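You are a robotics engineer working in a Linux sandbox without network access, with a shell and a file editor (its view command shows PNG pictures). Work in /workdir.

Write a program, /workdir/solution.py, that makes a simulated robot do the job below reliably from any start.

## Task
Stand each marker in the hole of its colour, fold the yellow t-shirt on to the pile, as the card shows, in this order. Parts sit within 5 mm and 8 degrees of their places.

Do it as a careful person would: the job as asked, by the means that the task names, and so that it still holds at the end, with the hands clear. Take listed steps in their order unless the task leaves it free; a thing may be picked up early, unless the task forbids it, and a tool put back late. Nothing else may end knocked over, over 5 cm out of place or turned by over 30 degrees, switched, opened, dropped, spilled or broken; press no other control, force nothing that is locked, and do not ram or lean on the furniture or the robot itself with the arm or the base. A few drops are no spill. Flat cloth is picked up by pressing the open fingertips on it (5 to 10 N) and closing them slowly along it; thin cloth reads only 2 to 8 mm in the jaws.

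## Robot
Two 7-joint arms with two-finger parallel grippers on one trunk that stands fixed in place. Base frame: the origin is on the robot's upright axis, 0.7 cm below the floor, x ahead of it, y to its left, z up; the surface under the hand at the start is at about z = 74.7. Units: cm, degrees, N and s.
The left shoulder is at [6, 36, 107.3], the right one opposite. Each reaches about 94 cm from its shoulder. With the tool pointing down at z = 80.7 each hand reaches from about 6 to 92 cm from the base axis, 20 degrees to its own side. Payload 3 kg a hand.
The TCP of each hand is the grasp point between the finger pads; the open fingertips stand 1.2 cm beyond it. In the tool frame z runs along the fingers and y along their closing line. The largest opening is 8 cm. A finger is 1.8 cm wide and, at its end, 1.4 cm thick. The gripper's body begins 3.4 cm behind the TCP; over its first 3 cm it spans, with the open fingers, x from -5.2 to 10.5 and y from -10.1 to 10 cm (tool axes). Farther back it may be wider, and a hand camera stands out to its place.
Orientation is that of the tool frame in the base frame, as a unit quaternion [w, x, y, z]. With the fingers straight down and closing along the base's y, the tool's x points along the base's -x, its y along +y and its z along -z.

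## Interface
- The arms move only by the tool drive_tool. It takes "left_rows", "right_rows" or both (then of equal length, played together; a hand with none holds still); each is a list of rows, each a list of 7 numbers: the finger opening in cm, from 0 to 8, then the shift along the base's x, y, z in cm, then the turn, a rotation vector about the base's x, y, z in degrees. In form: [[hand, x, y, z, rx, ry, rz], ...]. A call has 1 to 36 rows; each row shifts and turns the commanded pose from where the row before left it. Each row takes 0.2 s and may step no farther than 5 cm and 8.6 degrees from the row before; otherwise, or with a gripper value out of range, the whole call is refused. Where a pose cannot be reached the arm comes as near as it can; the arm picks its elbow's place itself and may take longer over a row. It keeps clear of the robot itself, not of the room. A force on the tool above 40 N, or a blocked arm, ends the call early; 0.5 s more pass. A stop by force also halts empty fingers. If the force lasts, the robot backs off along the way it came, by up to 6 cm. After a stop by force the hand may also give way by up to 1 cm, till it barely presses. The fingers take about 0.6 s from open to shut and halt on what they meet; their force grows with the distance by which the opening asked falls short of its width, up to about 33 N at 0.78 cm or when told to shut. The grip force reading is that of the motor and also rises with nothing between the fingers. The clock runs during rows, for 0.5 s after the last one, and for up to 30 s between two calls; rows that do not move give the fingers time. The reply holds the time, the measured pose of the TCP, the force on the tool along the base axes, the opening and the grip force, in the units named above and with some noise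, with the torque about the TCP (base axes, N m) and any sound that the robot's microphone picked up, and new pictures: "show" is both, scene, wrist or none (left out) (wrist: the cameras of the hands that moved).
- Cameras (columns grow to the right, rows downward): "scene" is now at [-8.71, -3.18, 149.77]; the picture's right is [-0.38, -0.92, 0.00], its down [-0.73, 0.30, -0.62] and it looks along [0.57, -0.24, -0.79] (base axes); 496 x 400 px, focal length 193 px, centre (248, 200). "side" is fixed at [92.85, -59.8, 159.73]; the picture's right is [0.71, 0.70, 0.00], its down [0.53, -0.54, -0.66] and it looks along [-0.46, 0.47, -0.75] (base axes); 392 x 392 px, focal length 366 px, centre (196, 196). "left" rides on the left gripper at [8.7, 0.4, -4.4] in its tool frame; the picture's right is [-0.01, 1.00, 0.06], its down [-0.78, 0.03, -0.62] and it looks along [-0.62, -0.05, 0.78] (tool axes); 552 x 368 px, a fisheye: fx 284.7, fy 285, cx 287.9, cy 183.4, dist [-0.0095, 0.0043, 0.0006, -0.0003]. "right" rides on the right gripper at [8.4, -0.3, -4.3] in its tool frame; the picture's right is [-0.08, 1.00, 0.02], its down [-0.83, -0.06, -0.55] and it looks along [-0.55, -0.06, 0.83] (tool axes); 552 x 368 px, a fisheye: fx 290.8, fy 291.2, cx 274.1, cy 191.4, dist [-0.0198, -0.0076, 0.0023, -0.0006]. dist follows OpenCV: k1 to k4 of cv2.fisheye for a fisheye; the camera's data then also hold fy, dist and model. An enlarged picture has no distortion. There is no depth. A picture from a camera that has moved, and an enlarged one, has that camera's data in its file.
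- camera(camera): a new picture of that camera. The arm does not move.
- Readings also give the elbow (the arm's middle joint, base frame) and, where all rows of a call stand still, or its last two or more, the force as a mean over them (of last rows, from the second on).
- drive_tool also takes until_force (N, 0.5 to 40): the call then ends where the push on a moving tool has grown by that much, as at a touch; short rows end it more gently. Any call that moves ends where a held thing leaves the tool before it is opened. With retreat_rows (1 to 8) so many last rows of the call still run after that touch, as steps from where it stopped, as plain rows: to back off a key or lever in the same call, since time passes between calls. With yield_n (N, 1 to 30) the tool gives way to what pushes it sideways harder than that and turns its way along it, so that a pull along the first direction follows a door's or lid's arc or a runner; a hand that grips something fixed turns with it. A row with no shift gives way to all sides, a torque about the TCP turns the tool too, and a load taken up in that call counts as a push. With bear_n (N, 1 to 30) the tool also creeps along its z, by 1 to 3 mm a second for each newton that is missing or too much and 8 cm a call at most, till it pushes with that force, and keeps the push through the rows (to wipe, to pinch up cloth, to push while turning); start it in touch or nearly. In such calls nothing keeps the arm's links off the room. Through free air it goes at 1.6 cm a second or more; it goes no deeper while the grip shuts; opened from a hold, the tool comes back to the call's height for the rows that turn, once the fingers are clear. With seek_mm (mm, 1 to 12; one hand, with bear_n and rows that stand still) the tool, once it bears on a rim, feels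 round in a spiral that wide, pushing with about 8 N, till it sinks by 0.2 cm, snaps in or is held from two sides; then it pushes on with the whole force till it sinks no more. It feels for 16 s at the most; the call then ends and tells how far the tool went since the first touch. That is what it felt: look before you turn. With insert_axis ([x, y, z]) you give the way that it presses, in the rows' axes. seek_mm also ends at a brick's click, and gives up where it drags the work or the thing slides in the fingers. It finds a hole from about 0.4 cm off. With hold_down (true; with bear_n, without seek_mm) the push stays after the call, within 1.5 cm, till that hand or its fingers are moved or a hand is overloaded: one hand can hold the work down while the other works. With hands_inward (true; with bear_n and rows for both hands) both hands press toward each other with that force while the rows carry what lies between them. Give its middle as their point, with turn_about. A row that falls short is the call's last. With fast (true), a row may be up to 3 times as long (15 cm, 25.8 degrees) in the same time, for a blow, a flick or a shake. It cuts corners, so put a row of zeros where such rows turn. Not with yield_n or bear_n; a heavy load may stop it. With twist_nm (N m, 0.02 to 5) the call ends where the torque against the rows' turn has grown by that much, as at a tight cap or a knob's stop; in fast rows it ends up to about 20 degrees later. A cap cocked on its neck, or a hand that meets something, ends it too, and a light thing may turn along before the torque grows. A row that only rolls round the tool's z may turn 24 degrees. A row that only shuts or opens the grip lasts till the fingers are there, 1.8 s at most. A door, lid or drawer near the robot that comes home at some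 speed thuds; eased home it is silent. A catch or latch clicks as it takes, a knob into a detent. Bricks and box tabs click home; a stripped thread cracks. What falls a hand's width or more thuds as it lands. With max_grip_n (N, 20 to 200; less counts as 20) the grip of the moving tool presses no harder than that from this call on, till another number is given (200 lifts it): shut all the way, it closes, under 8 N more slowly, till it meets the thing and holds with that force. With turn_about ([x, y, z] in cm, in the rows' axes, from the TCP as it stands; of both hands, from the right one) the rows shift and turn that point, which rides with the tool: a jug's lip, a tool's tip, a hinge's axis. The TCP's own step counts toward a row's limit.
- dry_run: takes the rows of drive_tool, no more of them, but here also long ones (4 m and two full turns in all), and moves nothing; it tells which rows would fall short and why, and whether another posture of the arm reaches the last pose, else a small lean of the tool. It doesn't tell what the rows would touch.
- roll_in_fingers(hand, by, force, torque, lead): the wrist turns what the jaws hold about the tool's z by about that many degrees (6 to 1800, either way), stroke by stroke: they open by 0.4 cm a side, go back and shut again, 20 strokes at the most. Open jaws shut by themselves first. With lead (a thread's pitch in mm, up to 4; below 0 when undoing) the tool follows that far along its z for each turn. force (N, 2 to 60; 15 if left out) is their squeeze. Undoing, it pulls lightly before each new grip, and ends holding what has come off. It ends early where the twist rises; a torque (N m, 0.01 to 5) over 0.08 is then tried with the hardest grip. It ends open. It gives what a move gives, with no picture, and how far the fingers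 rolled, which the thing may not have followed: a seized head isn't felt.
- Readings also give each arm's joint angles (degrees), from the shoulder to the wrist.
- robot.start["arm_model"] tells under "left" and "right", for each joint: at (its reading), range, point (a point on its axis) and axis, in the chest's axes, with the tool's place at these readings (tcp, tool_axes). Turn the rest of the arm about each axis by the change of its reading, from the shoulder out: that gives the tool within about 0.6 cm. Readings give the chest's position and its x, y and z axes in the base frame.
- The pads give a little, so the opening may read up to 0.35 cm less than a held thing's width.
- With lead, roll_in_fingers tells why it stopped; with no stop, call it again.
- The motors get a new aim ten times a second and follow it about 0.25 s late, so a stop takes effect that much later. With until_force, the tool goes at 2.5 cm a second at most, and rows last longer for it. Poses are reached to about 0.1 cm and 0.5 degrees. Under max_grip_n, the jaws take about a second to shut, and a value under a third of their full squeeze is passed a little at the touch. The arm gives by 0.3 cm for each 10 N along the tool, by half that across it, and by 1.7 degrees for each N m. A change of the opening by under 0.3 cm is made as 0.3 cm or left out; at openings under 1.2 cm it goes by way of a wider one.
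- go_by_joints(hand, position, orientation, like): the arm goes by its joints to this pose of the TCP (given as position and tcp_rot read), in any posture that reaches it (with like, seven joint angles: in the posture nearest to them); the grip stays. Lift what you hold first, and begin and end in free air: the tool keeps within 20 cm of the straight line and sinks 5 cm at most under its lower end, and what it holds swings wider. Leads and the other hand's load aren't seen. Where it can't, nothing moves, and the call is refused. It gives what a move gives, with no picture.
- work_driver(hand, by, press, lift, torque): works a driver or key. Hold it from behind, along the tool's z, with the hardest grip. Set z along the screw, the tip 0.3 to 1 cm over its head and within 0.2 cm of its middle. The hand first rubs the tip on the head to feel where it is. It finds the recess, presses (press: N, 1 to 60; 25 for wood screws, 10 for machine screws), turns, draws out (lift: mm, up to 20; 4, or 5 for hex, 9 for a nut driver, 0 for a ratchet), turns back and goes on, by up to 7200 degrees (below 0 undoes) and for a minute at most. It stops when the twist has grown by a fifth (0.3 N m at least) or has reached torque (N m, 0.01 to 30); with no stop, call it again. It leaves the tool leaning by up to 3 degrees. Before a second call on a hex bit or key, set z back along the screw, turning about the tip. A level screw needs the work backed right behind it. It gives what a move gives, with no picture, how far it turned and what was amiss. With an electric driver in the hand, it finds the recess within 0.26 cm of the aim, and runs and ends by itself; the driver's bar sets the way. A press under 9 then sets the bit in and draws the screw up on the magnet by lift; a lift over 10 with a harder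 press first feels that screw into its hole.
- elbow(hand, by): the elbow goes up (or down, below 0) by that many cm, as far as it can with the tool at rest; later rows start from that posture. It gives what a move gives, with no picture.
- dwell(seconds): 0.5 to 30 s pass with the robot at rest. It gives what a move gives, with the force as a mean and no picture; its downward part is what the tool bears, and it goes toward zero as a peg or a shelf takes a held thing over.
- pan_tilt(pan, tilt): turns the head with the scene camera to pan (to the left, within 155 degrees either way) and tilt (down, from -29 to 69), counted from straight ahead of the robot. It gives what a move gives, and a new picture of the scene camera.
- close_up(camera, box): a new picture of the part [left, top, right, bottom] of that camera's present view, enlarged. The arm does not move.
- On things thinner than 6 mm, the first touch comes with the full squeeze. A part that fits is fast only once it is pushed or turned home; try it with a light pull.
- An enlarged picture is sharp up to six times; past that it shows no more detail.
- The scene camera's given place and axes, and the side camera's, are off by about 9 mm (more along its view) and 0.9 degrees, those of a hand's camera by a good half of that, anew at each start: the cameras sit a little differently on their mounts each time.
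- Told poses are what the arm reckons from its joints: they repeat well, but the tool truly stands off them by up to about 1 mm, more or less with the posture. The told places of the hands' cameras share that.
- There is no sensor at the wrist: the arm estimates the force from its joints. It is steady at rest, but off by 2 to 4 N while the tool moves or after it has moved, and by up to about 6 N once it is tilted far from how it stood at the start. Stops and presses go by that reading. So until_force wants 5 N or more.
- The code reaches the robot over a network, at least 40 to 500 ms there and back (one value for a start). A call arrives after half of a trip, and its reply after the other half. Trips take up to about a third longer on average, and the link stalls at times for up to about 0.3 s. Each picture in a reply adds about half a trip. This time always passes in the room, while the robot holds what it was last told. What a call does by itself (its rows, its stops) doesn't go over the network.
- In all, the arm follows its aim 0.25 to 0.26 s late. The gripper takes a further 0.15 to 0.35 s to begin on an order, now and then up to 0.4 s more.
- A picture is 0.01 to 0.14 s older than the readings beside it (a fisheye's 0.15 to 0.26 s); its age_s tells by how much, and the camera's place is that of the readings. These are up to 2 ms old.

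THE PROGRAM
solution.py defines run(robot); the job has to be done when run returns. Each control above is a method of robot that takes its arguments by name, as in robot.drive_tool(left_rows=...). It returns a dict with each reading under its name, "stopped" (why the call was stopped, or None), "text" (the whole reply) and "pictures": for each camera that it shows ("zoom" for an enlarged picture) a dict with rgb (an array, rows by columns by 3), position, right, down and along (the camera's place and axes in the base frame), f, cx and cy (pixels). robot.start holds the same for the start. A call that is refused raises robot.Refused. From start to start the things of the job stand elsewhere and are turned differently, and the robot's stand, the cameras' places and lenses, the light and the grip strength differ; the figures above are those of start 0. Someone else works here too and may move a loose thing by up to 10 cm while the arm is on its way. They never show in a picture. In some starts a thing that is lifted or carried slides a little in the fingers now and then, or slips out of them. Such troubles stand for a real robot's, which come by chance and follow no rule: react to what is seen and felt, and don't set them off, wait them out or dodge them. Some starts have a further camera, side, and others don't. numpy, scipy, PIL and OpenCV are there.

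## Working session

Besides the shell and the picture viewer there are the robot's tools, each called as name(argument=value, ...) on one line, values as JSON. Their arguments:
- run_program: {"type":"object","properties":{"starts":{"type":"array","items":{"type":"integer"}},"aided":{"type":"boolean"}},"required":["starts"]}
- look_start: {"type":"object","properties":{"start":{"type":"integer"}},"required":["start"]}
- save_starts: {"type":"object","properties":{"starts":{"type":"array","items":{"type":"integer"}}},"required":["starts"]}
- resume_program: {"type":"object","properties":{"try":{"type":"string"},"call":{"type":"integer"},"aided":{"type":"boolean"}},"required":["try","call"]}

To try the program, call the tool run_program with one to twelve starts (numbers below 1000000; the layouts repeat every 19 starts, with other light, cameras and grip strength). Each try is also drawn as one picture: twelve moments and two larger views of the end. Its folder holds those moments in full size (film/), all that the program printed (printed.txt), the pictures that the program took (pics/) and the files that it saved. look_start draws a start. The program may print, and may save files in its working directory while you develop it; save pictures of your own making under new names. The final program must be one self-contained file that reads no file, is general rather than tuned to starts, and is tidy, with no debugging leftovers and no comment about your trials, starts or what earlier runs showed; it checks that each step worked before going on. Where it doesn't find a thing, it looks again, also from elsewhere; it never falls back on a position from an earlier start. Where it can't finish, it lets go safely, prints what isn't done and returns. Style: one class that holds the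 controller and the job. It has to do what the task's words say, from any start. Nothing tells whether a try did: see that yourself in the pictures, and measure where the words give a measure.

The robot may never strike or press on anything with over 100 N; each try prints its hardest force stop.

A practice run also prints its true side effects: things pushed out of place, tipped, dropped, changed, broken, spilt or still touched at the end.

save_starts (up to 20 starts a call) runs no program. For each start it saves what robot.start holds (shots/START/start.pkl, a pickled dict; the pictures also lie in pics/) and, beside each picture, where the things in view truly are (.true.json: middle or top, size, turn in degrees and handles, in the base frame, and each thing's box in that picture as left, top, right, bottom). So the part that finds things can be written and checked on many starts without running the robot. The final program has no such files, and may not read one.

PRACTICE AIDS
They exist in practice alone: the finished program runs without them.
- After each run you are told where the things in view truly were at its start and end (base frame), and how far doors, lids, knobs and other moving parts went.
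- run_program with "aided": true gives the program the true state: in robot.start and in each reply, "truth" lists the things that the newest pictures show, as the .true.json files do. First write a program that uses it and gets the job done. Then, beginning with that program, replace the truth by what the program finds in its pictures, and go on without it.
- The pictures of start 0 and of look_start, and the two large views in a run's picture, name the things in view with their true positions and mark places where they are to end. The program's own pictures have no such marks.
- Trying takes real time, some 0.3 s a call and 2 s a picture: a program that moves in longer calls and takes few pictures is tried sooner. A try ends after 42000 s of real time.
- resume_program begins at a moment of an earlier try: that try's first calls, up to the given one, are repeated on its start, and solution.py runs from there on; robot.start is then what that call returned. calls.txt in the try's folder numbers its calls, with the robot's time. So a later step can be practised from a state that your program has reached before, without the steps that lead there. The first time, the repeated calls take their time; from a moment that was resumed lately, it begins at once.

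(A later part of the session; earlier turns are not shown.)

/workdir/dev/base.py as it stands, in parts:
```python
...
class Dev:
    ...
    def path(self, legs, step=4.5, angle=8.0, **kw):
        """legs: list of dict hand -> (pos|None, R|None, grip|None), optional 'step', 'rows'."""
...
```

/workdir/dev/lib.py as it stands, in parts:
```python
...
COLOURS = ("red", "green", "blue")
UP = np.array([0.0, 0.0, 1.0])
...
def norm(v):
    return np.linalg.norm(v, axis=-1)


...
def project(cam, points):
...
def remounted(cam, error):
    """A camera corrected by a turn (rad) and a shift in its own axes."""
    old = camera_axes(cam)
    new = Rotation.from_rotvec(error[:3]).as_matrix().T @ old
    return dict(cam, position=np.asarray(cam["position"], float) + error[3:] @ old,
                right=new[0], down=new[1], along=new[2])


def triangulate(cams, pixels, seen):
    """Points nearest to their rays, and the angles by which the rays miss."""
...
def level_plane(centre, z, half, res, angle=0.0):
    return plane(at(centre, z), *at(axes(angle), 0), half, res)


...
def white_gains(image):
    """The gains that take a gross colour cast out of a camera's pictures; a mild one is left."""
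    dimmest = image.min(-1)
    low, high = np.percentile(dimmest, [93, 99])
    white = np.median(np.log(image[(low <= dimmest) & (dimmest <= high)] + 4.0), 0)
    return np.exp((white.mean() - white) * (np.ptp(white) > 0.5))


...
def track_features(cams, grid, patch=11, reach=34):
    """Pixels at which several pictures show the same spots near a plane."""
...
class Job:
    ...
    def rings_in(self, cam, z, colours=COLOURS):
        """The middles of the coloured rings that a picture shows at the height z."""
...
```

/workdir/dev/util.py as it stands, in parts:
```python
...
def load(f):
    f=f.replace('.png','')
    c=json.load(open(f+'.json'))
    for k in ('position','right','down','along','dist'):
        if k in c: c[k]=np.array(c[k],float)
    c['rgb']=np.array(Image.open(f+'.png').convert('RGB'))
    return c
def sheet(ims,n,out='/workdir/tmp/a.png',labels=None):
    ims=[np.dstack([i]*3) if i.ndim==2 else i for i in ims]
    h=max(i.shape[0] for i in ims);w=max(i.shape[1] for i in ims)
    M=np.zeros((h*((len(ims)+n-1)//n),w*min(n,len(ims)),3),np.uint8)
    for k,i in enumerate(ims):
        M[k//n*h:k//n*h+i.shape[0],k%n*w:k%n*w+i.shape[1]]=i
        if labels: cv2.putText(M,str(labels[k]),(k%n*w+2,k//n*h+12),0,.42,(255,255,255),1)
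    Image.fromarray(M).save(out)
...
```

run_program(starts=[131,132,133,134,135,136,137,138,139,140,141,142])

```text
start 131: the program ran to its end; ended at 1373 s after 447 calls; force stops 0; side effects: none; picture: runs/046_start131/film.png
truly, at the start (base frame, cm): fabric marker middle [48.6, -16.5, 74.6], turned -164.0 degrees; fabric marker middle [53.7, -14.5, 74.6], turned 14.0 degrees; fabric marker middle [43.9, -14.2, 74.6], turned 5.0 degrees; yellow t-shirt middle [53.7, 24.0, 76.4], its own corners (two of the hem, then the upper outer ends) [[61.6, 23.6, 73.4], [54.4, 23.5, 73.4], [49.9, 34.3, 73.4], [58.3, 15.7, 73.4]], the middle of its top edge [45.6, 27.1, 73.8], 20% lying open; marker stand middle [61.5, -16.3, 76.0], turned -95.0 degrees; marker board middle [52.4, -15.6, 73.6], turned -95.0 degrees; folded t-shirt middle [57.2, 57.6, 76.8]
truly, at the end (base frame, cm): fabric marker middle [61.9, -11.7, 80.7], turned -20.0 degrees; fabric marker middle [61.5, -16.3, 80.7], turned -20.0 degrees; fabric marker middle [61.1, -20.9, 80.7], turned -20.0 degrees; yellow t-shirt middle [57.7, 57.0, 78.8], its own corners (two of the hem, then the upper outer ends) [[67.9, 56.3, 78.7], [64.4, 47.8, 78.6], [60.8, 58.7, 78.3], [60.5, 53.0, 78.1]], the middle of its top edge [67.1, 51.3, 78.1], 26% lying open
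Done.

start 132: the program ran to its end; ended at 623 s after 235 calls; force stops 0; side effects: none; picture: runs/046_start132/film.png
truly, at the start (base frame, cm): fabric marker middle [43.8, -33.4, 75.2], turned 12.0 degrees; fabric marker middle [47.7, -32.0, 75.2], turned 17.0 degrees; fabric marker middle [37.4, -33.1, 75.2], turned 3.0 degrees; yellow t-shirt middle [45.6, 7.0, 77.1], its own corners (two of the hem, then the upper outer ends) [[53.6, 6.3, 74.0], [43.0, 6.4, 76.2], [38.0, 12.4, 74.4], [50.9, -1.8, 74.0]], the middle of its top edge [37.2, 9.6, 74.1], 20% lying open; marker board middle [46.7, -33.1, 74.2], turned -84.0 degrees; marker stand middle [56.0, -32.1, 76.6], turned -84.0 degrees; folding card middle [90.6, 0.2, 87.1], turned -96.0 degrees
truly, at the end (base frame, cm): fabric marker middle [55.5, -27.6, 81.4], turned -10.0 degrees; fabric marker middle [56.0, -32.2, 81.4], turned -26.0 degrees; fabric marker middle [56.4, -36.8, 81.4], turned -9.0 degrees; yellow t-shirt middle [56.5, 39.7, 79.9], its own corners (two of the hem, then the upper outer ends) [[66.5, 41.7, 79.5], [63.1, 36.3, 79.1], [60.0, 39.5, 79.7], [61.6, 44.7, 79.5]], the middle of its top edge [67.2, 37.2, 78.7], 27% lying open
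Done.

start 133: the program ran to its end; ended at 659 s after 214 calls; force stops 0; side effects: none; picture: runs/046_start133/film.png
truly, at the start (base frame, cm): fabric marker middle [45.6, -42.6, 76.0], turned 12.0 degrees; fabric marker middle [52.1, -41.7, 76.0], turned 11.0 degrees; fabric marker middle [40.9, -42.6, 76.0], turned -3.0 degrees; yellow t-shirt middle [49.7, -5.0, 77.5], its own corners (two of the hem, then the upper outer ends) [[56.0, -6.2, 75.8], [54.6, 0.5, 74.8], [40.3, 3.1, 75.0], [59.5, -2.9, 74.8]], the middle of its top edge [50.0, -6.4, 74.9], 21% lying open; marker board middle [50.4, -41.3, 75.0], turned -82.0 degrees; folding card middle [87.5, -1.7, 87.9], turned -84.0 degrees; marker stand middle [58.6, -40.1, 77.4], turned -82.0 degrees
truly, at the end (base frame, cm): fabric marker middle [57.6, -35.4, 82.0], turned -10.0 degrees; fabric marker middle [58.0, -39.9, 82.0], turned -11.0 degrees; fabric marker middle [58.4, -44.4, 82.0], turned -10.0 degrees; yellow t-shirt middle [44.1, 28.8, 80.4], its own corners (two of the hem, then the upper outer ends) [[54.3, 32.5, 80.0], [53.1, 19.7, 80.7], [48.4, 31.2, 80.2], [44.7, 30.8, 79.7]], the middle of its top edge [54.5, 24.9, 79.5], 28% lying open
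Done.

start 134: the program ran to its end; ended at 1332 s after 420 calls; force stops 0; side effects: none; picture: runs/046_start134/film.png
truly, at the start (base frame, cm): fabric marker middle [43.0, -49.9, 75.1], turned 23.0 degrees; fabric marker middle [47.5, -49.5, 75.1], turned 10.0 degrees; fabric marker middle [37.3, -51.4, 75.1], turned 26.0 degrees; yellow t-shirt middle [49.2, -9.8, 76.8], its own corners (two of the hem, then the upper outer ends) [[42.9, -15.3, 73.9], [47.8, -16.2, 74.6], [52.6, -17.2, 73.8], [41.6, -9.6, 73.8]], the middle of its top edge [54.4, -10.2, 73.9], 18% lying open; marker board middle [47.2, -50.6, 74.0], turned -84.0 degrees; marker stand middle [56.5, -49.7, 76.6], turned -84.0 degrees; folding card middle [87.4, -11.8, 87.0], turned -93.0 degrees; folded t-shirt middle [46.8, 17.9, 77.3]
truly, at the end (base frame, cm): fabric marker middle [55.9, -45.0, 81.4], turned -9.0 degrees; fabric marker middle [56.4, -49.8, 81.4], turned -13.0 degrees; fabric marker middle [56.9, -54.5, 81.4], turned -9.0 degrees; yellow t-shirt middle [45.4, 17.9, 79.8], its own corners (two of the hem, then the upper outer ends) [[49.1, 24.1, 78.4], [54.1, 16.4, 78.5], [51.4, 16.8, 80.8], [49.6, 23.7, 79.3]], the middle of its top edge [56.3, 22.9, 78.5], 28% lying open
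Done.

start 135: the program ran to its end; ended at 612 s after 206 calls; force stops 0; side effects: none; picture: runs/046_start135/film.png
truly, at the start (base frame, cm): fabric marker middle [45.7, -29.2, 74.9], turned 14.0 degrees; fabric marker middle [52.2, -28.8, 74.9], turned 16.0 degrees; fabric marker middle [41.4, -31.5, 74.9], turned 16.0 degrees; yellow t-shirt middle [44.4, 10.6, 76.8], its own corners (two of the hem, then the upper outer ends) [[36.6, 9.6, 73.7], [43.7, 11.0, 73.7], [49.9, 1.0, 73.7], [38.5, 17.9, 73.7]], the middle of its top edge [52.9, 8.8, 74.1], 20% lying open; marker board middle [50.0, -28.6, 73.9], turned -79.0 degrees; marker stand middle [58.3, -27.0, 76.3], turned -79.0 degrees; folded t-shirt middle [49.8, 36.8, 77.1]; folded t-shirt middle [50.1, 37.1, 75.1]; shirt board middle [49.6, 37.1, 73.9], turned -93.0 degrees
truly, at the end (base frame, cm): fabric marker middle [57.5, -22.7, 80.8], turned 14.0 degrees; fabric marker middle [58.3, -27.1, 80.8], turned -5.0 degrees; fabric marker middle [59.2, -31.4, 80.8], turned 4.0 degrees; yellow t-shirt middle [49.4, 36.8, 79.3], its own corners (two of the hem, then the upper outer ends) [[57.3, 41.4, 78.3], [57.3, 32.4, 78.8], [54.8, 31.2, 80.0], [56.2, 34.5, 80.2]], the middle of its top edge [61.0, 37.2, 78.4], 28% lying open
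Done.

start 136: the program ran to its end; ended at 923 s after 307 calls; force stops 0; side effects: none; picture: runs/046_start136/film.png
truly, at the start (base frame, cm): fabric marker middle [45.9, -36.7, 74.7], turned 5.0 degrees; fabric marker middle [49.5, -37.4, 74.7], turned 7.0 degrees; fabric marker middle [41.6, -39.3, 74.7], turned 17.0 degrees; yellow t-shirt middle [41.9, 1.1, 76.3], its own corners (two of the hem, then the upper outer ends) [[45.3, 4.5, 73.6], [41.7, -0.1, 74.5], [30.0, 2.7, 73.5], [52.8, -6.1, 73.5]], the middle of its top edge [32.6, -1.7, 73.6], 23% lying open; marker board middle [49.8, -37.2, 73.7], turned -83.0 degrees; marker stand middle [58.1, -36.2, 76.1], turned -83.0 degrees; tea towel middle [62.5, -79.5, 75.1], its own corners [[50.6, -83.0, 73.5], [59.7, -78.7, 73.5], [69.9, -86.2, 73.5], [60.4, -69.1, 73.5]], 24% lying open
truly, at the end (base frame, cm): fabric marker middle [57.3, -31.2, 80.8], turned -6.0 degrees; fabric marker middle [58.1, -35.8, 80.8], turned -7.0 degrees; fabric marker middle [58.7, -40.3, 80.8], turned -7.0 degrees; yellow t-shirt middle [56.9, 29.8, 79.5], its own corners (two of the hem, then the upper outer ends) [[65.0, 30.6, 78.1], [64.8, 21.9, 78.8], [60.9, 24.2, 79.7], [62.7, 33.7, 79.8]], the middle of its top edge [65.9, 24.9, 78.8], 24% lying open
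Done.

start 137: the program ran to its end; ended at 844 s after 335 calls; force stops 0; side effects: none; picture: runs/046_start137/film.png
truly, at the start (base frame, cm): fabric marker middle [40.5, -39.8, 75.3], turned 140.0 degrees; fabric marker middle [45.9, -40.7, 75.3], turned -45.0 degrees; fabric marker middle [35.7, -38.4, 75.3], turned -23.0 degrees; yellow t-shirt middle [42.4, -0.4, 76.9], its own corners (two of the hem, then the upper outer ends) [[33.9, -0.6, 74.9], [39.2, -4.7, 74.1], [51.3, -8.7, 74.1], [35.7, 1.5, 74.1]], the middle of its top edge [48.1, -0.7, 74.7], 20% lying open; marker board middle [44.9, -40.6, 74.3], turned -96.0 degrees; marker stand middle [53.6, -41.6, 76.6], turned -96.0 degrees
truly, at the end (base frame, cm): fabric marker middle [54.0, -37.4, 80.8], turned -76.0 degrees; fabric marker middle [53.7, -41.7, 80.8], turned -51.0 degrees; fabric marker middle [53.2, -45.8, 80.8], turned -22.0 degrees; yellow t-shirt middle [51.1, -1.6, 75.4], its own corners (two of the hem, then the upper outer ends) [[54.1, -11.0, 76.1], [52.1, -2.6, 77.9], [60.4, -6.0, 75.2], [56.2, -15.4, 74.1]], the middle of its top edge [53.7, -11.0, 75.1], 25% lying open
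Not done: the t-shirt is not folded on to the pile: the yellow t-shirt is not to be seen

start 138: the program ran to its end; ended at 703 s after 255 calls; force stops 0; side effects: none; picture: runs/046_start138/film.png
truly, at the start (base frame, cm): fabric marker middle [47.0, -20.9, 74.5], turned -138.0 degrees; fabric marker middle [52.1, -19.6, 74.5], turned -166.0 degrees; fabric marker middle [41.2, -21.1, 74.5], turned 24.0 degrees; yellow t-shirt middle [39.0, 18.2, 76.5], its own corners (two of the hem, then the upper outer ends) [[42.5, 23.3, 73.4], [38.1, 17.0, 74.8], [30.2, 23.1, 73.7], [48.8, 11.9, 73.4]], the middle of its top edge [31.4, 20.5, 73.4], 19% lying open; marker board middle [50.5, -19.6, 73.6], turned -86.0 degrees; marker stand middle [59.8, -19.0, 75.8], turned -86.0 degrees; folding card middle [86.7, 20.4, 86.5], turned -83.0 degrees
truly, at the end (base frame, cm): fabric marker middle [59.6, -15.0, 80.1], turned -12.0 degrees; fabric marker middle [59.9, -19.1, 80.1], turned -12.0 degrees; fabric marker middle [60.1, -23.3, 80.1], turned -12.0 degrees; yellow t-shirt middle [50.2, 54.3, 79.2], its own corners (two of the hem, then the upper outer ends) [[56.2, 60.7, 79.4], [59.7, 55.6, 79.0], [50.7, 55.6, 78.8], [55.4, 54.3, 80.3]], the middle of its top edge [58.9, 60.8, 78.1], 27% lying open
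Done.

start 139: the program ran to its end; ended at 692 s after 249 calls; force stops 0; side effects: none; picture: runs/046_start139/film.png
truly, at the start (base frame, cm): fabric marker middle [48.9, -24.6, 75.6], turned 7.0 degrees; fabric marker middle [55.2, -24.5, 75.6], turned -24.0 degrees; fabric marker middle [43.5, -23.0, 75.6], turned -7.0 degrees; yellow t-shirt middle [54.6, 16.4, 77.5], its own corners (two of the hem, then the upper outer ends) [[46.7, 16.6, 74.5], [54.0, 16.9, 74.4], [58.7, 6.2, 74.4], [49.8, 24.5, 74.4]], the middle of its top edge [62.8, 13.5, 74.8], 20% lying open; marker board middle [53.0, -23.7, 74.6], turned -95.0 degrees; marker stand middle [61.8, -24.5, 76.9], turned -95.0 degrees
truly, at the end (base frame, cm): fabric marker middle [62.0, -19.8, 81.4], turned -22.0 degrees; fabric marker middle [62.0, -24.6, 81.4], turned -20.0 degrees; fabric marker middle [61.6, -28.8, 81.4], turned -20.0 degrees; yellow t-shirt middle [66.3, 49.9, 80.2], its own corners (two of the hem, then the upper outer ends) [[73.6, 57.4, 79.5], [74.2, 47.3, 79.7], [72.0, 46.9, 81.8], [67.6, 49.4, 79.4]], the middle of its top edge [76.1, 55.0, 79.1], 27% lying open
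Done.

start 140: the program ran to its end; ended at 1883 s after 1519 calls; force stops 0; side effects: none; picture: runs/046_start140/film.png
truly, at the start (base frame, cm): fabric marker middle [49.2, -30.8, 75.8], turned -165.0 degrees; fabric marker middle [54.1, -30.8, 75.8], turned 19.0 degrees; fabric marker middle [44.1, -32.2, 75.8], turned 23.0 degrees; yellow t-shirt middle [48.2, 5.6, 77.3], its own corners (two of the hem, then the upper outer ends) [[51.8, 7.5, 74.6], [44.4, 8.2, 74.6], [37.7, 5.0, 74.6], [50.6, -2.3, 74.6]], the middle of its top edge [39.8, 2.6, 75.6], 22% lying open; marker board middle [52.7, -31.7, 74.8], turned -84.0 degrees; marker stand middle [61.9, -30.6, 77.3], turned -84.0 degrees
truly, at the end (base frame, cm): fabric marker middle [51.3, -51.7, 75.2], turned -120.0 degrees; fabric marker middle [56.5, -49.0, 75.2], turned -119.0 degrees; fabric marker middle [44.6, -31.8, 75.8], turned 23.0 degrees; yellow t-shirt middle [48.2, 5.6, 77.3], its own corners (two of the hem, then the upper outer ends) [[51.8, 7.5, 74.6], [44.4, 8.2, 74.6], [37.7, 5.0, 74.6], [50.6, -2.3, 74.6]], the middle of its top edge [39.8, 2.6, 75.6], 22% lying open; folded t-shirt middle [42.6, 42.9, 78.0]
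Not done: the red marker does not stand in its hole; the blue marker does not stand in its hole; the green marker does not stand in its hole; the t-shirt is not folded

start 141: the program ran to its end; ended at 533 s after 213 calls; force stops 0; side effects: none; picture: runs/046_start141/film.png
truly, at the start (base frame, cm): fabric marker middle [50.5, -44.1, 76.1], turned -179.0 degrees; fabric marker middle [55.4, -44.7, 76.1], turned 20.0 degrees; fabric marker middle [43.8, -46.3, 76.1], turned 21.0 degrees; yellow t-shirt middle [45.2, -5.7, 78.0], its own corners (two of the hem, then the upper outer ends) [[50.2, -1.9, 75.0], [46.0, -4.6, 75.0], [36.0, -10.5, 74.9], [54.4, -7.8, 74.9]], the middle of its top edge [43.7, -14.0, 75.1], 21% lying open; marker board middle [53.6, -43.7, 75.1], turned -78.0 degrees; marker stand middle [62.9, -41.7, 77.6], turned -78.0 degrees
truly, at the end (base frame, cm): fabric marker middle [61.8, -37.1, 82.4], turned -4.0 degrees; fabric marker middle [62.9, -41.7, 82.4], turned -24.0 degrees; fabric marker middle [63.9, -46.3, 82.4], turned -62.0 degrees; yellow t-shirt middle [49.0, 31.1, 80.9], its own corners (two of the hem, then the upper outer ends) [[57.5, 35.6, 80.5], [58.1, 27.4, 80.2], [53.3, 33.8, 81.3], [48.4, 32.9, 80.1]], the middle of its top edge [60.0, 31.6, 79.6], 26% lying open
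Done.

start 142: the program ran to its end; ended at 557 s after 208 calls; force stops 0; side effects: none; picture: runs/046_start142/film.png
truly, at the start (base frame, cm): fabric marker middle [50.0, -42.1, 74.6], turned -20.0 degrees; fabric marker middle [55.1, -42.1, 74.6], turned -16.0 degrees; fabric marker middle [42.8, -40.5, 74.6], turned 3.0 degrees; yellow t-shirt middle [53.7, -5.3, 75.8], its own corners (two of the hem, then the upper outer ends) [[62.1, -8.0, 73.4], [56.7, -5.3, 73.4], [48.7, 6.6, 73.3], [57.3, -11.8, 73.3]], the middle of its top edge [44.4, -0.5, 73.8], 22% lying open; marker board middle [53.0, -42.5, 73.5], turned -101.0 degrees; marker stand middle [61.8, -44.2, 76.0], turned -101.0 degrees; folded t-shirt middle [64.2, 28.4, 76.7]; folding card middle [95.1, -9.2, 86.5], turned -82.0 degrees
truly, at the end (base frame, cm): fabric marker middle [62.8, -39.8, 80.8], turned 6.0 degrees; fabric marker middle [61.9, -44.2, 80.8], turned -8.0 degrees; fabric marker middle [60.9, -48.8, 80.8], turned -24.0 degrees; yellow t-shirt middle [63.1, 29.2, 79.1], its own corners (two of the hem, then the upper outer ends) [[71.7, 32.6, 78.2], [71.2, 23.7, 78.5], [67.0, 32.8, 78.7], [67.1, 34.6, 79.6]], the middle of its top edge [74.7, 25.3, 78.0], 28% lying open
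Done.
```

```bash
cd /workdir; cp -r src src_046; python3 - <<'E'
import sys,glob,os
sys.path.insert(0,'dev')
from util import *
for s in (137,140):
    d=f'runs/046_start{s}'
    fs=sorted(glob.glob(d+'/pics/*.png'),key=lambda f:int(os.path.basename(f).split('_')[0]))
    print(len(fs),' '.join(os.path.basename(f)[:-4] for f in fs[:130]))
fs=fs[4:44]
sheet([cv2.resize(np.array(Image.open(f).convert('RGB')),(248,190),interpolation=cv2.INTER_AREA) for f in fs],8,labels=[os.path.basename(f)[:-4] for f in fs])
E
```

```text
121 000_scene 000_left 000_right 000_side 004_scene 005_zoom 006_zoom 008_left 009_right 012_left 013_right 015_left 016_right 019_left 020_right 022_left 023_right 027_zoom 034_zoom 035_zoom 036_zoom 039_right 053_zoom 054_zoom 056_right 071_zoom 072_zoom 075_right 085_zoom 087_zoom 097_zoom 098_zoom 100_right 110_zoom 112_zoom 122_zoom 123_zoom 126_right 135_zoom 137_zoom 147_zoom 149_left 151_left 153_zoom 154_zoom 159_zoom 165_zoom 170_zoom 172_zoom 178_zoom 183_zoom 185_zoom 196_zoom 201_zoom 205_zoom 210_zoom 215_zoom 220_zoom 225_zoom 229_zoom 231_zoom 244_zoom 248_zoom 254_zoom 255_zoom 257_left 259_left 261_zoom 262_zoom 265_zoom 272_zoom 273_zoom 276_zoom 277_zoom 280_zoom 281_zoom 283_left 285_left 287_zoom 288_zoom 290_zoom 298_zoom 299_zoom 301_zoom 302_zoom 306_zoom 307_zoom 309_left 311_left 313_zoom 314_zoom 316_zoom 324_zoom 325_zoom 327_zoom 328_zoom 331_zoom 332_zoom 334_left 336_left 339_zoom 340_zoom 342_zoom 349_zoom 350_zoom 353_zoom 354_zoom 357_zoom 358_zoom 360_left 362_left 364_zoom 365_zoom 367_zoom 375_zoom 376_zoom 378_zoom 379_zoom 382_zoom 383_zoom 384_zoom
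125 000_scene 000_left 000_right 000_side 004_scene 005_zoom 006_zoom 008_left 009_right 012_left 013_right 015_left 016_right 019_left 020_right 022_left 023_right 026_zoom 033_zoom 034_zoom 035_zoom 037_right 040_right 056_zoom 057_zoom 059_right 062_right 076_zoom 077_zoom 079_right 082_right 093_zoom 095_zoom 143_zoom 145_zoom 195_zoom 196_zoom 198_right 201_right 210_zoom 212_zoom 254_zoom 256_zoom 325_zoom 326_zoom 328_right 330_right 340_zoom 342_zoom 387_zoom 389_zoom 455_zoom 456_zoom 458_right 460_right 469_zoom 471_zoom 526_zoom 528_zoom 578_zoom 579_zoom 581_right 583_right 592_zoom 594_zoom 659_zoom 661_zoom 721_zoom 722_zoom 724_right 727_right 735_zoom 737_zoom 776_zoom 778_zoom 819_zoom 820_zoom 822_right 824_right 833_zoom 836_zoom 881_zoom 883_zoom 939_zoom 940_zoom 942_right 944_right 952_zoom 954_zoom 1004_zoom 1006_zoom 1054_zoom 1055_zoom 1057_right 1059_right 1068_zoom 1070_zoom 1139_zoom 1141_zoom 1207_zoom 1208_zoom 1211_right 1213_right 1221_zoom 1223_zoom 1285_zoom 1287_zoom 1347_zoom 1348_zoom 1350_right 1352_right 1361_zoom 1363_zoom 1404_zoom 1406_zoom 1449_zoom 1450_zoom 1452_right 1454_right 1462_zoom 1464_zoom 1523_zoom 1525_zoom 1585_zoom 1586_zoom
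```

View /workdir/tmp/a.png

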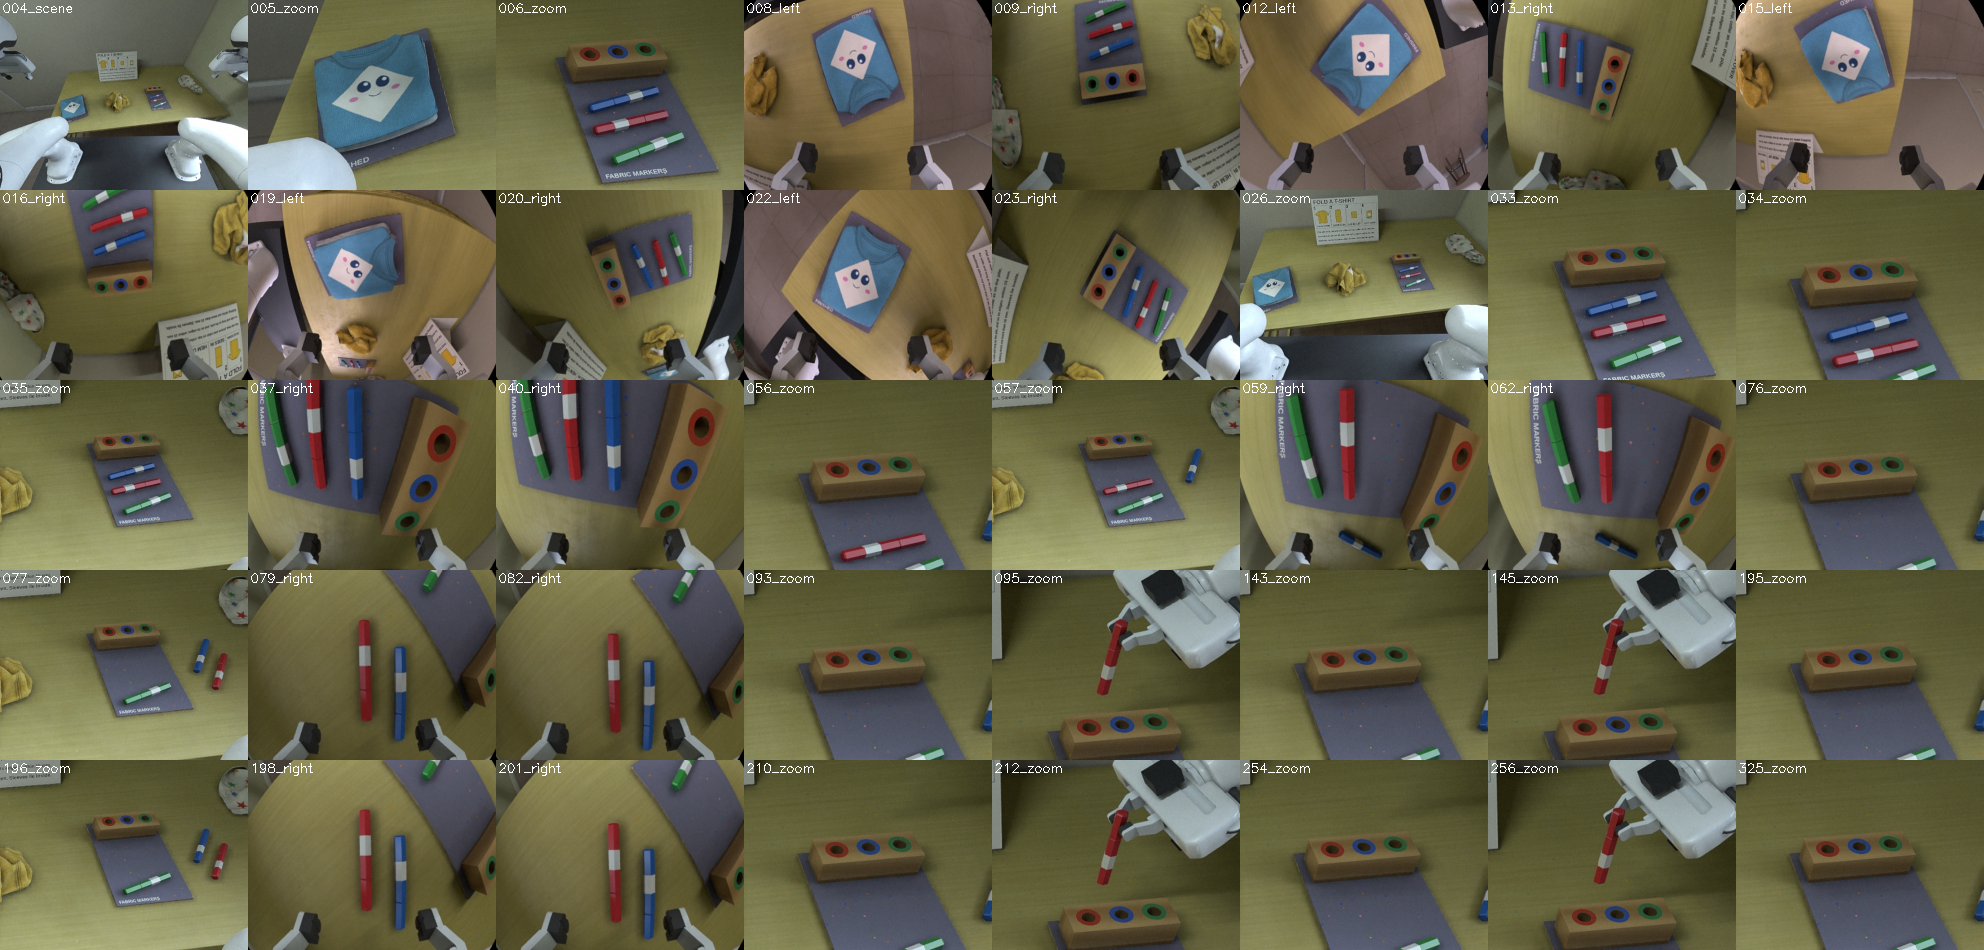

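```bash
cd /workdir/dev && cat > tcal.py <<'E'
from util import *
import lib,sys,pickle
from lib import *
np.set_printoptions(precision=3,suppress=True,linewidth=200)
def survey(run,cls=None):
    fs=sorted(glob.glob(run+'/pics/*.png'),key=lambda f:int(os.path.basename(f).split('_')[0]))
    st={os.path.basename(f)[4:-4]:load(f) for f in fs if '/000_' in f}
    P=[load(f) for f in [f for f in fs if '/000_' not in f][:19]]
    cls=cls or lib.Job
    j=cls.__new__(cls); j.table=74.2; j.gains={n:white_gains(c['rgb']) for n,c in st.items()}
    j.tones=j.dropped_at=j.pile_home=None
    class R:
        def pan_tilt(s,**k): return {'pictures':{'scene':P.pop(0)}}
        def close_up(s,**k): return {'pictures':{'zoom':P.pop(0)}}
        def camera(s,camera): return {'pictures':{camera:P.pop(0)}}
    j.robot=R(); j.park=j.move=j.travel=j.feel_table=lambda *a,**k:True
    cal=j.calibrate
    def c(groups): j.groups=groups; cal(groups)
    j.calibrate=c
    j.survey()
    return j
if __name__=='__main__':
  for run in sys.argv[1:]:
    j=survey(run); print(run,j.table,j.pile_spot,j.board_spot,j.gains); print(j.mount); print(j.holes)
    for views,spot in j.groups:
        px,seen=track_features([c for _,c in views],level_plane(spot,spot[2],(22,20),0.1))
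        pts,miss=triangulate([remounted(c,j.mount[n]) for n,c in views],px,seen)
        ok=norm(miss).max(0)<0.004
        print(' seen',seen.sum(1),'inliers',seen[:,ok].sum(1),'median miss',np.median(norm(miss).max(0)))
E
python3 tcal.py ../runs/046_start140 ../runs/042_start121 ../runs/046_start137 ../runs/046_start141
```

```text
../runs/046_start140 75.3942318078402 [44.874 45.106] [ 61.6 -31. ] {'scene': array([1., 1., 1.]), 'left': array([1., 1., 1.]), 'right': array([1., 1., 1.]), 'side': array([1., 1., 1.])}
{'left': array([-0.001, -0.   , -0.006,  0.233, -0.017, -0.37 ]), 'right': array([-0.001,  0.001, -0.002, -0.279, -0.226, -0.044]), 'scene': array([-0.014,  0.008,  0.001,  0.11 ,  0.351,  0.157])}
{'red': array([ 61.417, -26.056,  79.901]), 'green': array([ 62.415, -35.272,  79.901]), 'blue': array([ 61.915, -30.667,  79.901])}
 seen [66. 54. 39. 46. 64. 49.] inliers [34. 27. 20. 27. 34. 22.] median miss 0.003255219349751648
 seen [60. 51. 21. 45. 60. 10.] inliers [27. 26.  6. 18. 27.  0.] median miss 0.006349406535343795
../runs/042_start121 74.57714204526927 [43.996 45.799] [ 53.2 -31. ] {'scene': array([1., 1., 1.]), 'left': array([1., 1., 1.]), 'right': array([1., 1., 1.]), 'side': array([1., 1., 1.])}
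{'left': array([-0.005, -0.004, -0.001,  0.058, -0.165,  0.153]), 'right': array([ 0.004, -0.003, -0.009,  0.11 ,  0.375,  0.042]), 'scene': array([-0.007,  0.008,  0.001,  0.1  ,  0.355,  1.294])}
{'red': array([ 61.489, -25.976,  79.467]), 'green': array([ 62.444, -35.402,  79.467]), 'blue': array([ 61.965, -30.697,  79.467])}
 seen [53. 50. 41. 43. 52. 40.] inliers [32. 31. 22. 27. 32. 22.] median miss 0.001893029837686924
 seen [33. 33. 16. 27. 32. 11.] inliers [27. 27. 16. 21. 27. 11.] median miss 0.0026998726781786533
../runs/046_start137 74.21624290667836 [62.372 34.386] [ 44.8 -40.2] {'scene': array([1., 1., 1.]), 'left': array([1., 1., 1.]), 'right': array([1., 1., 1.]), 'side': array([1., 1., 1.])}
{'left': array([-0.003, -0.003, -0.004, -0.362,  0.265,  0.064]), 'right': array([0.004, 0.004, 0.002, 0.441, 0.062, 0.003]), 'scene': array([-0.006, -0.012, -0.009, -0.219,  0.092, -0.85 ])}
{'red': array([ 54.079, -37.385,  78.437]), 'green': array([ 53.095, -45.683,  78.437]), 'blue': array([ 53.577, -41.534,  78.437])}
 seen [46. 45. 33. 31. 46. 29.] inliers [35. 34. 23. 22. 35. 22.] median miss 0.0014084395168328426
 seen [35. 28. 17. 33. 35. 18.] inliers [16. 14.  7. 16. 16.  5.] median miss 0.004268476072016226
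../runs/046_start141 74.85508413403281 [54.558 32.575] [ 55.6 -45.4] {'scene': array([1., 1., 1.]), 'left': array([1., 1., 1.]), 'right': array([1., 1., 1.]), 'side': array([1., 1., 1.])}
{'left': array([ 0.004,  0.003,  0.004,  0.587,  0.47 , -0.155]), 'right': array([ 0.004,  0.004, -0.004,  0.258, -0.076,  0.321]), 'scene': array([-0.013, -0.004, -0.005,  0.111,  0.568,  1.602])}
{'red': array([ 61.95 , -37.158,  79.841]), 'green': array([ 63.931, -46.362,  79.841]), 'blue': array([ 62.94 , -41.758,  79.841])}
 seen [58. 58. 42. 42. 57. 25.] inliers [33. 33. 22. 26. 32.  9.] median miss 0.0026071454530695037
 seen [49. 42. 26. 36. 49. 14.] inliers [25. 25. 12. 18. 25.  5.] median miss 0.0038041802990791233
```

```bash
cd /workdir/dev && cat > tcal2.py <<'E'
from tcal import *
import re
runs={}
for r in sorted(glob.glob('/workdir/runs/0[2-9]*_start*')):
    if len(glob.glob(r+'/pics/*.png'))>20 and len(glob.glob(r+'/pics/00[1-9]_scene.png')): runs[int(r.split('start')[1])]=r
out={}
for s,r in sorted(runs.items()):
    if s%2!=int(sys.argv[1]): continue
    try: j=survey(r)
    except Exception as e: print(s,r,'EXC',repr(e)); continue
    cams=j.views['right']; rings=[j.rings_in(c,j.table+4.8) for c in cams]
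    seen=np.array([[c in f for c in COLOURS] for f in rings],float)
    holes,_=triangulate(cams,[project(cam,[f.get(c,UP) for c in COLOURS]) for cam,f in zip(cams,rings)],seen)
    head=remounted(j.groups[1][0][-1][1],j.mount['scene']); hr=j.rings_in(head,holes[:,2].mean())
    err=np.mean([hr[c]-h for c,h in zip(COLOURS,holes) if c in hr],0)
    print(s,r[14:17],'table %.2f'%j.table,'holes',holes.mean(0),'err',err[:2],'%.2f'%norm(err[:2]),len(hr),seen.sum(0),j.mount['scene'],flush=True)
E
(python3 tcal2.py 0 > ../tmp/c0.txt &  python3 tcal2.py 1 > ../tmp/c1.txt; wait); sort -n ../tmp/c0.txt ../tmp/c1.txt > ../tmp/cal_old.txt; cut -c1-170 ../tmp/cal_old.txt
```

```text
0 021 table 74.76 holes [ 58.579 -40.102  79.451] err [ 0.112 -0.08 ] 0.14 3 [5. 5. 5.] [-0.009 -0.006  0.001  0.02   0.237  0.76 ]
1 021 table 73.82 holes [ 56.453 -49.639  78.78 ] err [ 0.083 -0.214] 0.23 3 [5. 5. 5.] [ 0.005  0.002  0.002  0.211 -0.141  0.683]
2 021 table 73.50 holes [ 58.134 -27.148  78.176] err [0.312 0.093] 0.33 3 [5. 5. 5.] [ 0.009  0.013  0.012  0.466 -0.305 -0.304]
3 021 table 73.48 holes [ 58.292 -36.277  78.344] err [-0.116 -0.072] 0.14 3 [5. 5. 5.] [-0.005 -0.006  0.001 -0.129  0.308  1.335]
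4 021 table 74.12 holes [ 53.662 -41.599  78.503] err [-0.016 -0.213] 0.21 3 [5. 5. 5.] [-0.002  0.01   0.01   0.063  0.19   1.204]
5 021 table 73.40 holes [ 59.815 -18.959  77.812] err [-0.037  0.094] 0.10 3 [5. 5. 5.] [ 0.    -0.004 -0.014 -0.119 -0.114 -0.359]
6 024 table 74.40 holes [ 61.921 -24.576  79.024] err [0.068 0.042] 0.08 3 [5. 5. 5.] [-0.005  0.009 -0.007  0.334  0.159 -0.268]
7 021 table 74.51 holes [ 61.971 -30.653  79.418] err [-0.022 -0.017] 0.03 3 [5. 5. 5.] [ 0.004  0.003 -0.008 -0.126 -0.151  0.544]
8 021 table 74.92 holes [ 63.084 -41.763  79.852] err [-0.14   0.054] 0.15 3 [5. 5. 5.] [-0.001  0.    -0.011 -0.061  0.092 -0.67 ]
11 021 table 74.62 holes [ 51.993 -54.502  79.157] err [ 0.106 -0.039] 0.11 3 [5. 5. 5.] [-0.003  0.009  0.005  0.133  0.027 -0.502]
12 021 table 73.91 holes [ 64.134 -43.562  78.751] err [0.157 0.107] 0.19 3 [5. 5. 5.] [-0.011 -0.009  0.001 -0.302  0.279 -0.01 ]
16 021 table 74.28 holes [ 63.601 -13.445  78.951] err [-0.006  0.001] 0.01 3 [5. 5. 5.] [ 0.007  0.003 -0.006  0.023 -0.172  0.156]
38 025 table 75.00 holes [ 58.589 -40.076  79.658] err [ 0.334 -0.04 ] 0.34 3 [5. 5. 5.] [-0.01  -0.002  0.002  0.108  0.205  0.033]
40 025 table 73.62 holes [ 58.306 -27.092  78.309] err [0.053 0.043] 0.07 3 [5. 5. 5.] [-0.006  0.002  0.004  0.07   0.211 -0.224]
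42 026 table 74.04 holes [ 53.7   -41.64   78.497] err [0.129 0.121] 0.18 3 [5. 5. 5.] [-0.014  0.003 -0.004  0.01   0.368  0.122]
44 025 table 74.46 holes [ 61.898 -24.51   79.053] err [ 0.062 -0.015] 0.06 3 [5. 5. 5.] [ 0.007  0.002 -0.004 -0.334 -0.413  0.916]
46 026 table 74.80 holes [ 62.97  -41.674  79.733] err [0.008 0.104] 0.10 3 [5. 5. 5.] [ 0.009  0.004  0.005 -0.043 -0.371 -0.274]
48 025 table 73.51 holes [ 55.84  -41.444  78.511] err [-0.386  0.089] 0.40 3 [5. 5. 5.] [-0.012  0.006  0.018 -0.002  0.412  0.053]
50 026 table 73.97 holes [ 64.099 -43.589  78.777] err [0.307 0.102] 0.32 3 [5. 5. 5.] [-0.005 -0.008  0.002 -0.203  0.191 -0.161]
52 026 table 74.73 holes [ 59.007 -37.078  79.614] err [-0.021  0.247] 0.25 3 [5. 5. 5.] [ 0.001 -0.02  -0.006 -0.605 -0.263 -1.016]
56 026 table 73.90 holes [ 55.911 -32.152  78.754] err [ 0.318 -0.155] 0.35 3 [5. 5. 5.] [ 0.    -0.002  0.007  0.107  0.068  0.342]
58 029 table 73.82 holes [ 56.111 -49.663  78.647] err [0.623 0.083] 0.63 3 [5. 5. 5.] [-0.01   0.014 -0.006  0.475  0.314 -0.129]
numpy/_core/fromnumeric.py:3860: RuntimeWarning: Mean of empty slice.
  return _methods._mean(a, axis=axis, dtype=dtype,
numpy/_core/_methods.py:144: RuntimeWarning: invalid value encountered in scalar divide
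  ret = ret.dtype.type(ret / rcount)
Traceback (most recent call last):
  File "/workdir/dev/tcal2.py", line 16, in <module>
    print(s,r[14:17],'table %.2f'%j.table,'holes',holes.mean(0),'err',err[:2],'%.2f'%norm(err[:2]),len(hr),seen.sum(0),j.mount['scene'],flush=True)
                                                                      ~~~^^^^
IndexError: invalid index to scalar variable.
numpy/_core/fromnumeric.py:3860: RuntimeWarning: Mean of empty slice.
  return _methods._mean(a, axis=axis, dtype=dtype,
numpy/_core/_methods.py:144: RuntimeWarning: invalid value encountered in scalar divide
  ret = ret.dtype.type(ret / rcount)
Traceback (most recent call last):
  File "/workdir/dev/tcal2.py", line 16, in <module>
    print(s,r[14:17],'table %.2f'%j.table,'holes',holes.mean(0),'err',err[:2],'%.2f'%norm(err[:2]),len(hr),seen.sum(0),j.mount['scene'],flush=True)
                                                                      ~~~^^^^
IndexError: invalid index to scalar variable.
```

```bash
cd /workdir/dev && sed -i 's/    err=np.mean/    if not hr: print(s,r,"no rings"); continue\n    err=np.mean/' tcal2.py && (python3 tcal2.py 0 > ../tmp/c0.txt &  python3 tcal2.py 1 > ../tmp/c1.txt; wait); sort -n ../tmp/c0.txt ../tmp/c1.txt > ../tmp/cal_old.txt; awk '$1>58' ../tmp/cal_old.txt | sed -E 's/holes \[[^]]* ([0-9.]+) *\]/z \1/; s/\[5. 5. 5.\]//; s/  +/ /g' | cut -c1-110
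```

```text
59 029 table 73.64 z 78.328 err [0.123 0.006] 0.12 3 [ 0.004 0.011 0.003 0.508 -0.286 -1.339]
60 /workdir/runs/029_start60 no rings
61 029 table 74.02 z 78.435 err [ 0.447 -0.238] 0.51 3 [ 0.003 0.001 0.004 0.098 -0.207 0.009]
62 040 table 73.44 z 77.79 err [ 0.134 -0.096] 0.16 3 [0.001 0.015 0.002 0.123 0.04 1.017]
63 040 table 74.37 z 78.994 err [-0.032 0.087] 0.09 3 [ 0.012 0.004 0.014 0.387 -0.186 -1.375]
64 029 table 74.45 z 79.409 err [ 0.366 -0.021] 0.37 3 [4. 5. 5.] [-0.009 -0. 0.008 -0.089 0.401 1.227]
66 029 table 73.56 z 78.079 err [ 0.069 -0.005] 0.07 3 [-0.004 0.006 -0.003 0.096 0.099 -0.782]
67 029 table 73.48 z 78.455 err [0.048 0.044] 0.07 3 [-0.004 -0.005 -0.003 -0.312 -0.051 -0.609]
68 029 table 74.56 z 79.097 err [ 0.24 -0.12] 0.27 3 [-0.006 0.004 -0.007 0.121 0.064 0.244]
69 030 table 73.89 z 78.652 err [0.721 0.14 ] 0.73 3 [-0.007 -0.001 -0.004 -0.006 0.092 0.692]
70 030 table 73.29 z 77.745 err [ 0.319 -0.073] 0.33 3 [-0.008 0.005 -0.006 0.383 0.139 -0.137]
71 030 table 74.88 z 79.755 err [0.17 0.047] 0.18 3 [ 0. -0.018 -0.004 -0.32 -0.25 -1.478]
72 030 table 73.13 z 77.605 err [-0.113 -0.209] 0.24 3 [ 0.006 0.002 -0.008 0.275 -0.126 0.984]
73 030 table 74.24 z 78.915 err [-0.03 0.014] 0.03 3 [-0.001 -0.015 -0.004 -0.247 0.054 -0.325]
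74 030 table 73.35 z 78.095 err [0.784 0.049] 0.79 3 [-0.002 0.007 0. 0.418 -0.154 0.039]
75 030 table 73.87 z 78.755 err [ 0.104 -0.064] 0.12 3 [-0.004 0.004 -0.017 -0.055 -0.048 2.076]
76 030 table 74.73 z 79.421 err [-0.087 -0.179] 0.20 3 [-0.009 -0. 0.013 0.211 0.448 1.901]
77 030 table 73.87 z 78.737 err [0.276 0.104] 0.30 3 [-0.01 0.003 0.004 0.124 0.215 0.333]
78 030 table 73.61 z 78.303 err [ 0.004 -0.037] 0.04 3 [ 0.005 0.002 -0.008 0.063 -0.234 0.076]
79 030 table 73.49 z 78.154 err [0.066 0.011] 0.07 3 [ 0.005 -0.014 -0.005 -0.3 0.011 -0.301]
80 030 table 74.13 z 78.509 err [0.147 0.072] 0.16 3 [-0.005 0.004 0. 0.077 0.116 -0.232]
82 031 table 74.39 z 79.049 err [0.1 0.005] 0.10 3 [ 0.001 -0.008 0.004 -0.047 -0.063 -0.426]
84 031 table 74.85 z 79.743 err [0.101 0.079] 0.13 3 [-0.011 -0.013 -0.005 -0.353 0.075 -1.579]
85 031 table 74.39 z 78.194 err [-0.116 -0.062] 0.13 3 [-0.005 -0.015 -0.018 -0.263 0.161 1.429]
87 031 table 74.64 z 79.103 err [ 0.037 -0.074] 0.08 3 [-0.004 -0.007 0.013 -0.067 0.227 0.264]
88 031 table 73.84 z 78.798 err [-0.077 -0.248] 0.26 3 [0.001 0.009 0.012 0.39 0.047 1.401]
90 031 table 74.86 z 79.702 err [ 0.285 -0.062] 0.29 3 [-0.003 -0.009 0.003 -0.355 -0.138 -0.166]
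91 031 table 73.12 z 77.517 err [0.132 0.084] 0.16 3 [-0.006 0.004 0.009 -0.205 -0.009 -1.252]
92 031 table 74.22 z 78.947 err [ 0.509 -0.134] 0.53 3 [ 0.009 0.002 0.008 0.044 -0.392 -0.098]
93 031 table 73.49 z 78.051 err [0.127 0.086] 0.15 3 [-0.003 -0.014 0.002 -0.116 0.049 -0.58 ]
96 031 table 73.88 z 78.768 err [0.392 0.074] 0.40 3 [ 0.013 0. 0.017 -0.155 -0.418 -0.467]
98 031 table 73.47 z 78.281 err [-0.156 -0.082] 0.18 3 [ 0.008 0.007 0.006 -0.028 -0.084 1.239]
99 031 table 73.98 z 78.431 err [ 0.023 -0.168] 0.17 3 [-0.01 0.014 -0. 0.12 0.31 1.734]
100 041 table 73.39 z 77.731 err [-0.029 0.077] 0.08 3 [-0.004 -0.008 0.003 0.081 0.02 -1.199]
101 041 table 74.37 z 79.01 err [-0.167 0.111] 0.20 3 [-0. -0.003 -0.003 -0.013 0.128 -0.45 ]
102 041 table 74.56 z 79.529 err [-0.424 0.106] 0.44 3 [-0.006 0.009 0.009 0.229 0.152 -0.643]
104 041 table 73.93 z 78.228 err [0.083 0.094] 0.13 3 [-0.013 0.005 0.003 0.005 0.324 -0.057]
105 045 table 73.88 z 78.342 err [ 0.1 -0.062] 0.12 3 [ 0.002 0.012 0.005 0.284 -0.157 0.62 ]
107 041 table 73.73 z 78.708 err [0.305 0.243] 0.39 3 [-0.013 -0.002 0.002 -0.387 0.172 -1.034]
108 044 table 73.36 z 77.833 err [-0.082 0.082] 0.12 3 [-0.007 -0.007 -0.01 -0.174 0.176 -0.629]
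110 041 table 73.09 z 77.488 err [ 0.409 -0.126] 0.43 3 [-0.003 0.001 0.004 0.156 -0.003 0.603]
111 045 table 74.34 z 78.946 err [-0.025 0.061] 0.07 3 [ 0.003 -0. 0.007 -0.038 -0.093 -0.187]
112 045 table 73.32 z 78.167 err [-0.072 0.023] 0.08 3 [ 0.022 0.006 -0.005 0.055 -0.484 -0.09 ]
113 041 table 73.99 z 78.888 err [-0.238 -0.093] 0.26 3 [-0. -0.005 0.002 -0.432 0.121 1.155]
114 033 table 74.78 z 79.471 err [-0.044 0.071] 0.08 3 [-0.006 0.003 -0.004 0.109 0.354 0.459]
115 041 table 73.84 z 78.79 err [-0.047 0.066] 0.08 3 [-0.005 0.015 -0.007 0.472 0.227 0.395]
116 034 table 73.52 z 78.249 err [ 0.146 -0.004] 0.15 3 [-0.011 -0.007 0.007 -0.145 0.399 1.07 ]
119 045 table 73.36 z 77.853 err [-0.027 -0.003] 0.03 3 [ 0.009 -0.007 0.01 -0.182 -0.177 0.303]
120 042 table 74.38 z 78.898 err [ 0.151 -0.007] 0.15 3 [-0.011 -0.001 0.022 -0.024 0.272 -0.15 ]
121 045 table 74.56 z 79.442 err [ 0.065 -0.018] 0.07 3 [-0.007 0.008 0.001 0.106 0.35 1.263]
122 042 table 74.93 z 79.802 err [-0.018 -0.031] 0.04 3 [-0.001 -0.001 0.004 0.188 0.202 0.946]
123 042 table 73.36 z 78.332 err [-0.366 0.088] 0.38 3 [-0.002 0.004 -0.015 0.102 0.129 0.301]
124 042 table 73.49 z 78.486 err [-0.033 0.024] 0.04 3 [ 0.001 0.011 -0.008 0.189 0.035 0.421]
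125 042 table 74.52 z 79.042 err [ 0.12 -0.076] 0.14 3 [-0.002 -0.002 0.005 0.061 0.087 0.383]
126 042 table 73.86 z 78.773 err [0.072 0.142] 0.16 3 [ 0.018 0.003 0.004 0.103 -0.498 -0.147]
127 042 table 73.37 z 77.899 err [-0.119 -0.079] 0.14 3 [ 0.009 -0.007 -0.008 -0.216 -0.125 1.236]
128 042 table 74.78 z 79.693 err [-0.189 0.115] 0.22 3 [ 0.006 -0.009 0. -0.311 -0.067 0.19 ]
129 042 table 73.16 z 77.533 err [ 0.245 -0.037] 0.25 3 [ 0.009 0.005 0.012 0.336 -0.262 1.01 ]
130 042 table 74.21 z 79.054 err [-0.312 -0.044] 0.31 3 [-0.005 -0.003 -0.008 -0.06 0.103 0.557]
131 046 table 73.41 z 78.093 err [-0.015 0.045] 0.05 3 [-0.007 -0.01 0. 0.014 0.195 -0.689]
132 046 table 73.89 z 78.685 err [0.132 0.147] 0.20 3 [-0.014 0.007 -0.005 0.182 0.415 -0.141]
133 046 table 74.76 z 79.607 err [-0.249 -0.031] 0.25 3 [ 0.003 0.013 -0.004 0.329 -0.029 0.306]
134 046 table 73.80 z 78.712 err [0.155 0.064] 0.17 3 [ 0.004 -0.01 -0.001 -0.154 -0.112 -0.274]
135 046 table 73.64 z 78.384 err [-0.06 -0. ] 0.06 3 [-0.012 -0. -0.012 0.129 0.387 0.072]
136 046 table 73.51 z 78.326 err [0.005 0.074] 0.07 3 [ 0.009 0.005 0. 0.069 -0.229 0.376]
137 046 table 74.22 z 78.497 err [-0.042 0.15 ] 0.16 3 [4. 5. 5.] [-0.006 -0.012 -0.009 -0.219 0.092 -0.85 ]
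138 046 table 73.48 z 77.878 err [-0.071 0.071] 0.10 3 [-0.006 0.004 0.008 0.075 0.165 -0.109]
139 046 table 74.42 z 78.999 err [-0.008 0.034] 0.03 3 [-0.001 -0.004 0. -0.041 0.084 0.003]
140 046 table 75.39 z 79.441 err [ 1.443 -0.277] 1.47 3 [-0.014 0.008 0.001 0.11 0.351 0.157]
141 046 table 74.86 z 79.781 err [-0.004 -0.147] 0.15 3 [-0.013 -0.004 -0.005 0.111 0.568 1.602]
142 046 table 73.44 z 78.22 err [-0.103 -0.019] 0.10 3 [ 0.007 -0.013 -0.006 -0.292 -0.098 0.636]
```

```bash
cd /workdir && python3 - <<'E'
import sys,glob,os
sys.path.insert(0,'dev')
from util import *
d=f'runs/046_start137'
ns=[27,154,159,165,170,172,178,183,185,196,201,205,210,215,220,225,229,231,244,248,254,255,257,261,265,272,276,280,290,383]
fs=[glob.glob(d+'/pics/%03d_*.png'%n)[0] for n in ns]
sheet([cv2.resize(np.array(Image.open(f).convert('RGB')),(310,250),interpolation=cv2.INTER_AREA) for f in fs],6,labels=[os.path.basename(f)[:-4] for f in fs])
E
```

```text
(no output)
```

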